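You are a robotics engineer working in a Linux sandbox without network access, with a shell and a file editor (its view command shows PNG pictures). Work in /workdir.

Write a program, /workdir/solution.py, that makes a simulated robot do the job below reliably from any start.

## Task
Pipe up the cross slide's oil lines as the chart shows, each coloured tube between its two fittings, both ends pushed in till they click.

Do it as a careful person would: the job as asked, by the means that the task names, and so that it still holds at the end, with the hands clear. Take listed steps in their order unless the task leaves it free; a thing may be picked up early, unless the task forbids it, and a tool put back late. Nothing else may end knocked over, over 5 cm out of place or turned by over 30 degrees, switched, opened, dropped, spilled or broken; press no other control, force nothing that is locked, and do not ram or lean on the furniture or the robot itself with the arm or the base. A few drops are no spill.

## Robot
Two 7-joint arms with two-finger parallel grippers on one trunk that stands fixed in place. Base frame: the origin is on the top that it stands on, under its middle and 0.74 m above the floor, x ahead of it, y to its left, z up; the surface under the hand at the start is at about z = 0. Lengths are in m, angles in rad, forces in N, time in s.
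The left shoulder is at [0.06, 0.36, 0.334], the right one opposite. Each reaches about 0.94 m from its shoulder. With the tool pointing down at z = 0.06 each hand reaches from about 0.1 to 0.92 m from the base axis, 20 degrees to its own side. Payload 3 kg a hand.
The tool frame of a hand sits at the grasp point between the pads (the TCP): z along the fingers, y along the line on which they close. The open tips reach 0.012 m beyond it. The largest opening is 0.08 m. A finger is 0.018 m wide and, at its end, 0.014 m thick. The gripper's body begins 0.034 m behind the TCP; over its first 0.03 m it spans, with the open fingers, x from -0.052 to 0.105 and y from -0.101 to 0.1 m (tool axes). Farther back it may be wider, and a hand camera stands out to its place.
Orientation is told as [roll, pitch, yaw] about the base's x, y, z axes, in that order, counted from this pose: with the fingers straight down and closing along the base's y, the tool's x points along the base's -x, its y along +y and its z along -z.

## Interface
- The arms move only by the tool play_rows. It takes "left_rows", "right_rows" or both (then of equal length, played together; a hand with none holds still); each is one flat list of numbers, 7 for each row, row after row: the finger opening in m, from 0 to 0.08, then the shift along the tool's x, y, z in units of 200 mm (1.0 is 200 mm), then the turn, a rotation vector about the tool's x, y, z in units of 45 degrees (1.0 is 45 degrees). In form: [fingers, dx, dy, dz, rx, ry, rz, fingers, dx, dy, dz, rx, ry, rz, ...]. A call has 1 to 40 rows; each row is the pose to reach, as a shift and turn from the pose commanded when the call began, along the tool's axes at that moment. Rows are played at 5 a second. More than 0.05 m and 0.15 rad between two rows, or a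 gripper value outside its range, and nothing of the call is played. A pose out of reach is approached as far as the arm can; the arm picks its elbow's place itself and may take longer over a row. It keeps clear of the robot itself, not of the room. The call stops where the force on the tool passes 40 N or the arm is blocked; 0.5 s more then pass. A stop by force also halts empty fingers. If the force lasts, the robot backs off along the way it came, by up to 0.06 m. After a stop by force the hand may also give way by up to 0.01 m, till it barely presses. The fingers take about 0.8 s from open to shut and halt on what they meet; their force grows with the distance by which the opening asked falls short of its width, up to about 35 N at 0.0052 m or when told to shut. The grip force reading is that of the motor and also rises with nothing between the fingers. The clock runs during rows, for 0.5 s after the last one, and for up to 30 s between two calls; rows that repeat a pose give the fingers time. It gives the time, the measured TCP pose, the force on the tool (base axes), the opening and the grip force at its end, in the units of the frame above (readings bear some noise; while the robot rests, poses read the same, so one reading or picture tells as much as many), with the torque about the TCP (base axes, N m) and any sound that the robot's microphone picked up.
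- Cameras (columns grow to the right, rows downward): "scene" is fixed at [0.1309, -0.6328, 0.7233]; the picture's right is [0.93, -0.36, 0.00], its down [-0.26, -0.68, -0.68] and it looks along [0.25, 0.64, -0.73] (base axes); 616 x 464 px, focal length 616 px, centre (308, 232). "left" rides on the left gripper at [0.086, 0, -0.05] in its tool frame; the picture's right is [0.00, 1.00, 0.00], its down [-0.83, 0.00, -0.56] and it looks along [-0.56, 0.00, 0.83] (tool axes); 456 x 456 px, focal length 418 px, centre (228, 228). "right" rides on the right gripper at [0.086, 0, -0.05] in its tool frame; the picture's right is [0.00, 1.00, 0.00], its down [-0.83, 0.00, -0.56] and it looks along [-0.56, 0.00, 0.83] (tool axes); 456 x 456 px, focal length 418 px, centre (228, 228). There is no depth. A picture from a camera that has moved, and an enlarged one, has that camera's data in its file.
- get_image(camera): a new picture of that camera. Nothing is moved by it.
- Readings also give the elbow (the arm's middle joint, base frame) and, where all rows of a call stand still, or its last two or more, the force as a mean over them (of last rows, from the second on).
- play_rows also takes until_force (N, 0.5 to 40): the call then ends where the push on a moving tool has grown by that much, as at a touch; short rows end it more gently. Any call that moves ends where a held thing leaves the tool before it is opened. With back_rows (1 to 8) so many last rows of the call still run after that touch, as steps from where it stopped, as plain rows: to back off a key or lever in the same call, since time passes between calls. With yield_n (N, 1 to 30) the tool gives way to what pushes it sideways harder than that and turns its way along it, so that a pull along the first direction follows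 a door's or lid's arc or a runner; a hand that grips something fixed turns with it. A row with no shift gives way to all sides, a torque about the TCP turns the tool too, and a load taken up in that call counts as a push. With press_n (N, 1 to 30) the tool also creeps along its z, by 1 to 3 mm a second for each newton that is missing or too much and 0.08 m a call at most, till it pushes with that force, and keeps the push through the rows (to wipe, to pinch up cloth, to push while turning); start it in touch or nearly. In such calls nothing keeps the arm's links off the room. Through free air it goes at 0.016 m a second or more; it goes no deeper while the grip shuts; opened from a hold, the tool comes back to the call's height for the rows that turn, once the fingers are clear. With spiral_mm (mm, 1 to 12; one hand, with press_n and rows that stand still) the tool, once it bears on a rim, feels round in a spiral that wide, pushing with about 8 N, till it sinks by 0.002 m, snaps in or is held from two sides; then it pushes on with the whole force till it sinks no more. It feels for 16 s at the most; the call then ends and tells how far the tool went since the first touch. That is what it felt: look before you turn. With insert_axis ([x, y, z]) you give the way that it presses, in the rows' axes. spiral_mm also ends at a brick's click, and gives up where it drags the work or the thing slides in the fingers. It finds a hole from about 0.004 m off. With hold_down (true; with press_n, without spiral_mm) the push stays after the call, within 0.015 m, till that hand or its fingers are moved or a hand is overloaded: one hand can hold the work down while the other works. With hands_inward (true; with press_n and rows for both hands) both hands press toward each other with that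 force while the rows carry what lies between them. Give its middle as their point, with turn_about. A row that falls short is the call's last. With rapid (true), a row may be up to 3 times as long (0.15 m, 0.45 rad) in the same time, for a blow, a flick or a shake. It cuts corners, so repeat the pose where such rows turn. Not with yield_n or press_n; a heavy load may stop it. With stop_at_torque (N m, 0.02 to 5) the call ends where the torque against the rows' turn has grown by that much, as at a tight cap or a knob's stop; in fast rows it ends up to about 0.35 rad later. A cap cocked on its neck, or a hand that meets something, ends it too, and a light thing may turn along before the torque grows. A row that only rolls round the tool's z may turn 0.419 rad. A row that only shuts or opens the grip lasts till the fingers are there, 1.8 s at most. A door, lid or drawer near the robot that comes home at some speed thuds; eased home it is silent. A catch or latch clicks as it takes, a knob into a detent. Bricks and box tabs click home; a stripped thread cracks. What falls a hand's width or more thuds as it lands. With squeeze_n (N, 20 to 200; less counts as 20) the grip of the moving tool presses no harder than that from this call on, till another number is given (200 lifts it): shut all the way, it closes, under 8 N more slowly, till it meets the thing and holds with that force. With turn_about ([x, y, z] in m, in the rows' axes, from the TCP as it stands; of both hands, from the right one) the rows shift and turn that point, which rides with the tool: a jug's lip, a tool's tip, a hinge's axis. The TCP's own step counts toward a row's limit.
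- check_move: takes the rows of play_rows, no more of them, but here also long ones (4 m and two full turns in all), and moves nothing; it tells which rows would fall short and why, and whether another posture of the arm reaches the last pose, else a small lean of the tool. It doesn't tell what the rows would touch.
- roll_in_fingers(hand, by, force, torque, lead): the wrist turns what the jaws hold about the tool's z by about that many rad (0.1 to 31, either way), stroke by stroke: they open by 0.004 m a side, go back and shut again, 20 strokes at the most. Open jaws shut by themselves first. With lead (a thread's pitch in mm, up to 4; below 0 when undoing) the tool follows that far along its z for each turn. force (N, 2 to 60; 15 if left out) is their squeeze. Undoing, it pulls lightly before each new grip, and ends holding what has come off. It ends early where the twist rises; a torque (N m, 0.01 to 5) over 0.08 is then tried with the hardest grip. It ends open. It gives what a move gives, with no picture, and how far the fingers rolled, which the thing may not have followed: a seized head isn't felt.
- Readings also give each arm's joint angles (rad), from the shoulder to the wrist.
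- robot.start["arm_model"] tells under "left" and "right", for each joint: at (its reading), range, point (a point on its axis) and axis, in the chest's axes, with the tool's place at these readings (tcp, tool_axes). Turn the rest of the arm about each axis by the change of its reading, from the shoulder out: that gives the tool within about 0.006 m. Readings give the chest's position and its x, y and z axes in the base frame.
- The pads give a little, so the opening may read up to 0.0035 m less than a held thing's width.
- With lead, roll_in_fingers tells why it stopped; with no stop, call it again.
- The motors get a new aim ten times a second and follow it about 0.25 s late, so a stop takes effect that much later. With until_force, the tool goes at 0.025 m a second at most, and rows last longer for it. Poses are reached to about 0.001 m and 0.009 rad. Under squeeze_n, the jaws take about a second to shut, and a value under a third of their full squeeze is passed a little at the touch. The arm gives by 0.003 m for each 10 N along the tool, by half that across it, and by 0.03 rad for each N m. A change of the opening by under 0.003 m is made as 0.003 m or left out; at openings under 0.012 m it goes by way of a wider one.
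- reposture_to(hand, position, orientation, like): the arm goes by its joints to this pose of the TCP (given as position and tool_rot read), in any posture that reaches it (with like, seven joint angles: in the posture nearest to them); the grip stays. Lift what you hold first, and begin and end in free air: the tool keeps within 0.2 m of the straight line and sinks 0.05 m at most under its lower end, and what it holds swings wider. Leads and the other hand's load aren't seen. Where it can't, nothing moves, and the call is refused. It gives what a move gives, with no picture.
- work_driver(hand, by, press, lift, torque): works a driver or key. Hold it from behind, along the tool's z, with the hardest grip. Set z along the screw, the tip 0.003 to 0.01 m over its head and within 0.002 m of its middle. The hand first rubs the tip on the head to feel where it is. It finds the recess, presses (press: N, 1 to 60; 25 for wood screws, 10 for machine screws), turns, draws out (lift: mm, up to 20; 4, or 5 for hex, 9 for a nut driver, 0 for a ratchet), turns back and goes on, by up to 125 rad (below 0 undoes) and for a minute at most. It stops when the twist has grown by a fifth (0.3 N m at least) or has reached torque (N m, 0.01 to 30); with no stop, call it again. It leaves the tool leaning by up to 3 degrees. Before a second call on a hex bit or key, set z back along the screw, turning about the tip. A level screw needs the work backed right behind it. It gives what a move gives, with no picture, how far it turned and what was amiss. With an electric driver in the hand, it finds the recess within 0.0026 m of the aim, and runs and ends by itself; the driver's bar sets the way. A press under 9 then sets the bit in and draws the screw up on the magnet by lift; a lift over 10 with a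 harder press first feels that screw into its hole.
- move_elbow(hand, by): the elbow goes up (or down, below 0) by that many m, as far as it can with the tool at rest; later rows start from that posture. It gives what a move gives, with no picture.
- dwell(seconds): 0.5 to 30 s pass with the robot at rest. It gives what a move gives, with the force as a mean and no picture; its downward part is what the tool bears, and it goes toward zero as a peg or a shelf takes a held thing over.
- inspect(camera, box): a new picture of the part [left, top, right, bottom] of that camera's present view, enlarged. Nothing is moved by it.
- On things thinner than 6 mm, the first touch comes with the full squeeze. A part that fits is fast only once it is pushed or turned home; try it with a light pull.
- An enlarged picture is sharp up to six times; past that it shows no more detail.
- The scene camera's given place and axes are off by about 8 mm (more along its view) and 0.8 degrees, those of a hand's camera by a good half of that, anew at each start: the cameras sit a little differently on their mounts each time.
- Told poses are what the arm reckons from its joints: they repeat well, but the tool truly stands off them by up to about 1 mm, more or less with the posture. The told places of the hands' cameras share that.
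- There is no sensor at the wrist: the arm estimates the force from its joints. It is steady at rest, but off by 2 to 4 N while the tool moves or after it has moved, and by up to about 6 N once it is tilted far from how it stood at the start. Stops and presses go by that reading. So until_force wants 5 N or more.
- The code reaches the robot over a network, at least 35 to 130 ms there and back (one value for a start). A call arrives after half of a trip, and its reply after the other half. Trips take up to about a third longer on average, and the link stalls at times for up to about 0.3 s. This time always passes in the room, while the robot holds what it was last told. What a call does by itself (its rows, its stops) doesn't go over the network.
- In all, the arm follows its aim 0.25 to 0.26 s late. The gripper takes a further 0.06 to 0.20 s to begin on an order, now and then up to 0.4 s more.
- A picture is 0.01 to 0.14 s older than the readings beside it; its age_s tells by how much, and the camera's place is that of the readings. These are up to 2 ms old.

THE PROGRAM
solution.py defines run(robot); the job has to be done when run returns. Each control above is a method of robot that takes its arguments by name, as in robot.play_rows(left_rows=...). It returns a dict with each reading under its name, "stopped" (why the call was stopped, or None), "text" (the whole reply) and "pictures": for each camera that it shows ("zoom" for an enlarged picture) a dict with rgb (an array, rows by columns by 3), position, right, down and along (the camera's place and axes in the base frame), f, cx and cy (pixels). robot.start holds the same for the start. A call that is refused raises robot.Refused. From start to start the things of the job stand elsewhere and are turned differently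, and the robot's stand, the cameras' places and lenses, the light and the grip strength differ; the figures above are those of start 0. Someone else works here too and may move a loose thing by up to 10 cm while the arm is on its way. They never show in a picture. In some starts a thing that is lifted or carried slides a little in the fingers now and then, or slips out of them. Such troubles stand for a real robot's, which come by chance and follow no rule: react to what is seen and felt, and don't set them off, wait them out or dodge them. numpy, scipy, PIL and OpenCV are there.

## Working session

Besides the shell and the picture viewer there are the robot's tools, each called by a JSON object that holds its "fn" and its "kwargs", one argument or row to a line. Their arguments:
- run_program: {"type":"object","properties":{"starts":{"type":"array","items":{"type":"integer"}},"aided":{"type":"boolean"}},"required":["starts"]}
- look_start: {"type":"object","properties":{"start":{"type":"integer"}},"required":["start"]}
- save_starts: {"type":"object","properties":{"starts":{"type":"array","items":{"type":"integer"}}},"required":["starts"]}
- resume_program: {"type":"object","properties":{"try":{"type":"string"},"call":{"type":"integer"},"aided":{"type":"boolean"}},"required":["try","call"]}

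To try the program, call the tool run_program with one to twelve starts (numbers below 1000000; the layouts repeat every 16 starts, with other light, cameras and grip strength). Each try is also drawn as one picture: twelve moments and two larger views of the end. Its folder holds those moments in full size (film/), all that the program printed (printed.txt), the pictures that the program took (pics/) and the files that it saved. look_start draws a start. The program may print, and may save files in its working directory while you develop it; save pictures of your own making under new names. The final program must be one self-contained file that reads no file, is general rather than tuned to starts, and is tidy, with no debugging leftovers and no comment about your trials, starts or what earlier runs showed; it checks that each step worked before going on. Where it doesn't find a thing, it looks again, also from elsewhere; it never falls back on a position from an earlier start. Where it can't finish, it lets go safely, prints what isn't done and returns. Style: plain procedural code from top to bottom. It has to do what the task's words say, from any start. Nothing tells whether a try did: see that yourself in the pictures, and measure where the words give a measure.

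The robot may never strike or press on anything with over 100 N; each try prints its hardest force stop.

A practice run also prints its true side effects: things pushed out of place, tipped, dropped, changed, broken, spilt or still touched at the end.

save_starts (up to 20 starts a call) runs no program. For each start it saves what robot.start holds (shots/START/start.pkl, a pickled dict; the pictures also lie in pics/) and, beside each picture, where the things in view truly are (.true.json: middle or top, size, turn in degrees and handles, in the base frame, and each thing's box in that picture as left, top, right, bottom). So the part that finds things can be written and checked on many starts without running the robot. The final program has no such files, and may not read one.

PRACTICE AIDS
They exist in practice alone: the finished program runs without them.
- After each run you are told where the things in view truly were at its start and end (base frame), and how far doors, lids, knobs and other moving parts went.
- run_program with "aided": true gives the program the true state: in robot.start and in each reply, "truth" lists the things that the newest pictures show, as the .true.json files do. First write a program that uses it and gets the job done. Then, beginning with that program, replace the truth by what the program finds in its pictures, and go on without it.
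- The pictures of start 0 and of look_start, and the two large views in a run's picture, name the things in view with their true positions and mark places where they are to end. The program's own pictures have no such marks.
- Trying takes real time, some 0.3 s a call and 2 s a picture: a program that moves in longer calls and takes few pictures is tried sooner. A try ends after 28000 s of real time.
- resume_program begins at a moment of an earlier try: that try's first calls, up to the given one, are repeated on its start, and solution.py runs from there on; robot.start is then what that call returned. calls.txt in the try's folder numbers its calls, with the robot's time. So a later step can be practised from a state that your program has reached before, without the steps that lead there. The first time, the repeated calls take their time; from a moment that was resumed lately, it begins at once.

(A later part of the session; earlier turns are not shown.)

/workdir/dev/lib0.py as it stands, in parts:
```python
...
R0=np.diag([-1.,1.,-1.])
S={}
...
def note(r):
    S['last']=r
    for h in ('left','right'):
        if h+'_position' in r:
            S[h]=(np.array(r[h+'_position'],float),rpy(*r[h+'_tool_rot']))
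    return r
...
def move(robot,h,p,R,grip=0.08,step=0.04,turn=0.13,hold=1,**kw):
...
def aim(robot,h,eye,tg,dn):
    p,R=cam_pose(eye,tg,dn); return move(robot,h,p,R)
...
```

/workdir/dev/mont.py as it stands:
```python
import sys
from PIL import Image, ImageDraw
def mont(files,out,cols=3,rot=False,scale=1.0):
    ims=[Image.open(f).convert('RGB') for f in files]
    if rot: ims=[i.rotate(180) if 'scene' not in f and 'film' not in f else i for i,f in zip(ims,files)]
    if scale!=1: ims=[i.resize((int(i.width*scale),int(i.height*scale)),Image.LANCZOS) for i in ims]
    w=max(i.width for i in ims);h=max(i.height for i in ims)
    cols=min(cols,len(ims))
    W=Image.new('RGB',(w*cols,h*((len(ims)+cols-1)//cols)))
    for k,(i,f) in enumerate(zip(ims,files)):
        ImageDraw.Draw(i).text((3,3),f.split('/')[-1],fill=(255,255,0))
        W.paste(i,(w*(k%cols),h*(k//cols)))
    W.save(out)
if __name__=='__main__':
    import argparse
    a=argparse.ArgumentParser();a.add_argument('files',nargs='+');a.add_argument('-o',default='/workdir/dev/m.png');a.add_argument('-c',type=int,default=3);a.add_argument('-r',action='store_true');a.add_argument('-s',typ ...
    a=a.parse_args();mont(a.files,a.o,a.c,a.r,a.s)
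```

```bash
cd /workdir; R=$(ls -d runs/* | tail -1); echo $R; grep -v "^STOPPED" $R/printed.txt | sed 's/q \[[^]]*\]//; s/; the commanded pose.*//' ; python3 dev/mont.py -r -c 5 -s 0.6 $(ls $R/pics/*.png | grep -v 000_)
```

```text
runs/011_start5
left at [0.3489 0.35   0.3001] err [-1.1  0.   0.1] 0.005 F [0.3, 0.0, 1.5] w 0.0796  []
== off 0.003 0
right at [0.3182 0.0345 0.0705] err [-1.   0.4 -0. ] 0.003 F [1.0, -1.4, -0.1] w 0.0127  []
right at [0.3198 0.034  0.0653] err [ 0.6 -0.1 16.8] 0.005 F [0.6, -0.9, 1.6] w 0.0127  ["stopped in row 10 (right hand): the force on the tool changed by as much as was asked
== off 0.002 0
right at [0.3185 0.033  0.0702] err [-0.7 -0.1 -0.3] 0.007 F [1.5, -0.9, -0.4] w 0.0127  []
right at [0.3198 0.0331 0.0643] err [ 0.6 -0.  15.8] 0.009 F [-0.2, -2.4, 2.9] w 0.0128  ["stopped in row 9 (right hand): the force on the tool changed by as much as was asked
== off 0.001 0
right at [0.318  0.0321 0.0703] err [-1.2 -0.  -0.2] 0.004 F [0.5, -1.6, 0.6] w 0.0127  []
right at [0.3216 0.0325 0.0629] err [ 2.4  0.4 14.4] 0.009 F [0.7, -2.0, 1.8] w 0.0128  ["stopped in row 10 (right hand): the force on the tool changed by as much as was asked
== off 0.0035 5
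right at [0.319  0.0345 0.0706] err [-0.2 -0.1  0.1] 0.004 F [0.5, -1.3, 0.4] w 0.0128  []
58.9 [0.3145, 0.0346, 0.0559] [0.7, -1.6, 0.2] ['chest position: [-0.0001, -0.0002, 0.334]', 'chest axes: [[1.0, 0.0, 0.0], [0.0, 1.0, 0.0], [0.0, 0.0, 1.0]]', 'stopped in row 10 (right hand): it sank and bears again, or is held from two sides
right at [0.3144 0.0342 0.0572] err [-0.1 -0.4  0.3] 0.005 F [0.5, -1.5, 1.1] w 0.0127  []
right at [0.3144 0.0343 0.0571] err [-0.1 -0.3 -0.8] 0.003 F [0.5, -1.4, 0.6] w 0.0127  []
right at [0.3152 0.0346 0.0592] err [0.7 0.  0.3] 0.004 F [0.2, -1.4, 1.0] w 0.0127  []
right at [0.3142 0.0347 0.0603] err [-0.3  0.1  0.4] 0.005 F [1.8, -0.9, 0.1] w 0.0127  []
right at [0.3142 0.035  0.0676] err [-0.3  0.4 -0.3] 0.005 F [1.3, -0.7, 1.1] w 0.0127  []
== off -0.004 5
right at [0.3191 0.027  0.0699] err [-0.1 -0.1 -0.6] 0.006 F [1.0, -0.8, 0.3] w 0.0127  []
70.8 [0.3152, 0.0262, 0.0558] [-0.2, -3.5, 6.8] ['chest position: [-0.0001, -0.0002, 0.334]', 'chest axes: [[1.0, 0.0, 0.0], [0.0, 1.0, 0.0], [0.0, 0.0, 1.0]]', 'stopped in row 10 (right hand): it sank and bears again, or is held from two sides
right at [0.3151 0.0258 0.0567] err [-0.1 -0.4 -0.1] 0.004 F [0.2, -0.8, 0.5] w 0.0127  []
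right at [0.3149 0.0262 0.0577] err [-0.3  0.  -0.1] 0.005 F [-0.1, -1.2, 0.0] w 0.0127  []
right at [0.3159 0.0261 0.0585] err [ 0.7 -0.1 -0.3] 0.005 F [-0.4, -1.1, 0.6] w 0.0127  []
right at [0.315  0.0262 0.0598] err [-0.2  0.  -0. ] 0.004 F [1.1, -0.4, 0.9] w 0.0127  []
right at [0.3151 0.0267 0.0677] err [-0.1  0.5 -0.1] 0.008 F [0.6, -1.9, -0.4] w 0.0127  []
== off 0 0
right at [0.3189 0.0307 0.071 ] err [-0.3 -0.4  0.5] 0.007 F [0.6, -0.5, 0.0] w 0.0127  []
right at [0.3196 0.0316 0.0542] err [0.4 0.5 5.7] 0.003 F [2.5, 0.3, 1.5] w 0.0125  ['stops so far: 1, the hardest at 40 N', 'stopped in row 13 (right hand): the force on the tool passed its limit at 40 N (the readings are from after the stop)
grip 0.0245 0.1 [1.7, -0.5, -0.1]
right at [0.3195 0.0312 0.0943] err [-0.1 -0.2  0.1] 0.003 F [1.3, -1.3, -0.6] w 0.0245  ['stops so far: 1, the hardest at 40 N']
right at [0.3194 0.0313 0.2143] err [-0.1  0.1  0. ] 0.003 F [1.4, -1.2, -0.9] w 0.0245  ['stops so far: 1, the hardest at 40 N']
```

View /workdir/dev/m.png

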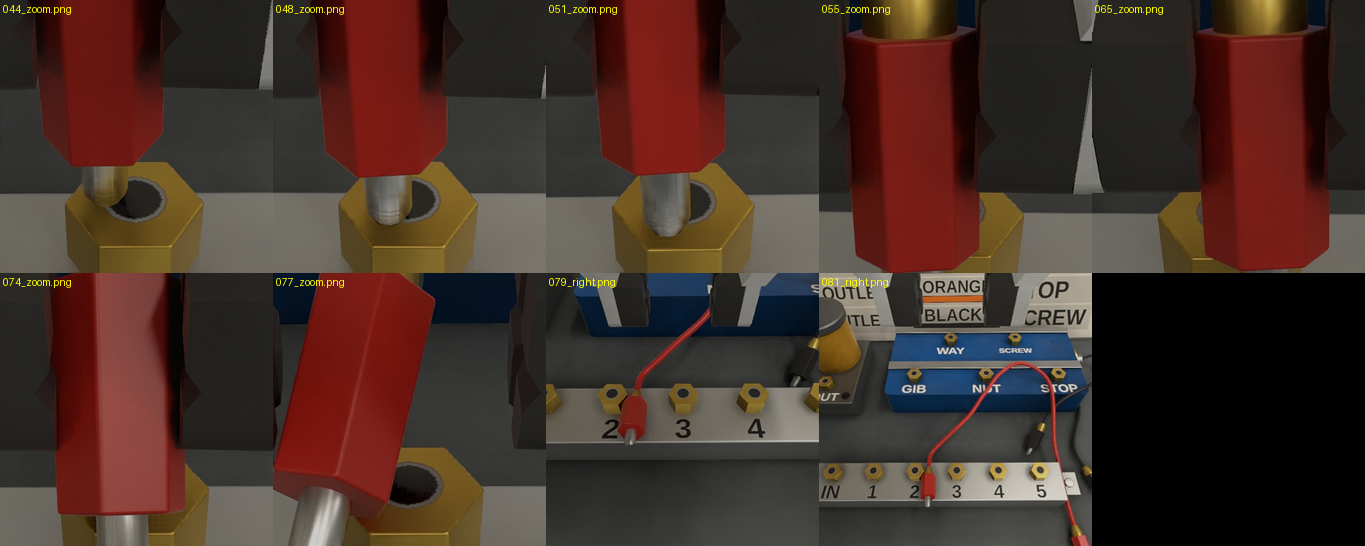

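```bash
cd /workdir; cat dev/lib0.py > solution.py; cat >> solution.py <<'EOF'
import builtins
def run(robot):
    note(robot.start)
    log=[]
    def shot(h,tag):
        r=robot.get_image(camera=h);log.append(dict(tag=tag,hand=h,pic=r['pictures'][h],truth=r.get('truth'),tcp=S[h],q=S['last'][h+'_joint angles']))
    for h,sg in (('left',1),('right',-1)):
        p=S[h][0].copy();p[2]=0.37;move(robot,h,p,R0)
        aim(robot,h,[0.35,0.04+sg*0.44,0.45],[0.35,0.04+sg*0.44,0],[1,0,0]);shot(h,'outer')
    for h,sg in (('right',-1),('left',1)):
        aim(robot,h,[0.35,0.04+sg*0.22,0.45],[0.35,0.04+sg*0.22,0],[1,0,0]);shot(h,'inner')
        for tag,eye,tg,dn in (('rig',[0.38,0.04,0.48],[0.38,0.04,0],[1,0,0]),('c1',[0.36,0.04+sg*0.15,0.34],[0.39,0.04,0.03],[0.3,-sg,0]),('c2',[0.36,0.04-sg*0.05,0.34],[0.39,0.04,0.03],[0.5,sg,0]),('c3',[0.20,0.04,0.28],[0.39,0.04,0.03],[1,0,0])):
            aim(robot,h,eye,tg,dn);shot(h,tag)
        aim(robot,h,[0.35,0.04+sg*0.44,0.45],[0.35,0.04+sg*0.44,0],[1,0,0])
    pickle.dump(log,open('log.pkl','wb'))
EOF
```

```text
(no output)
```

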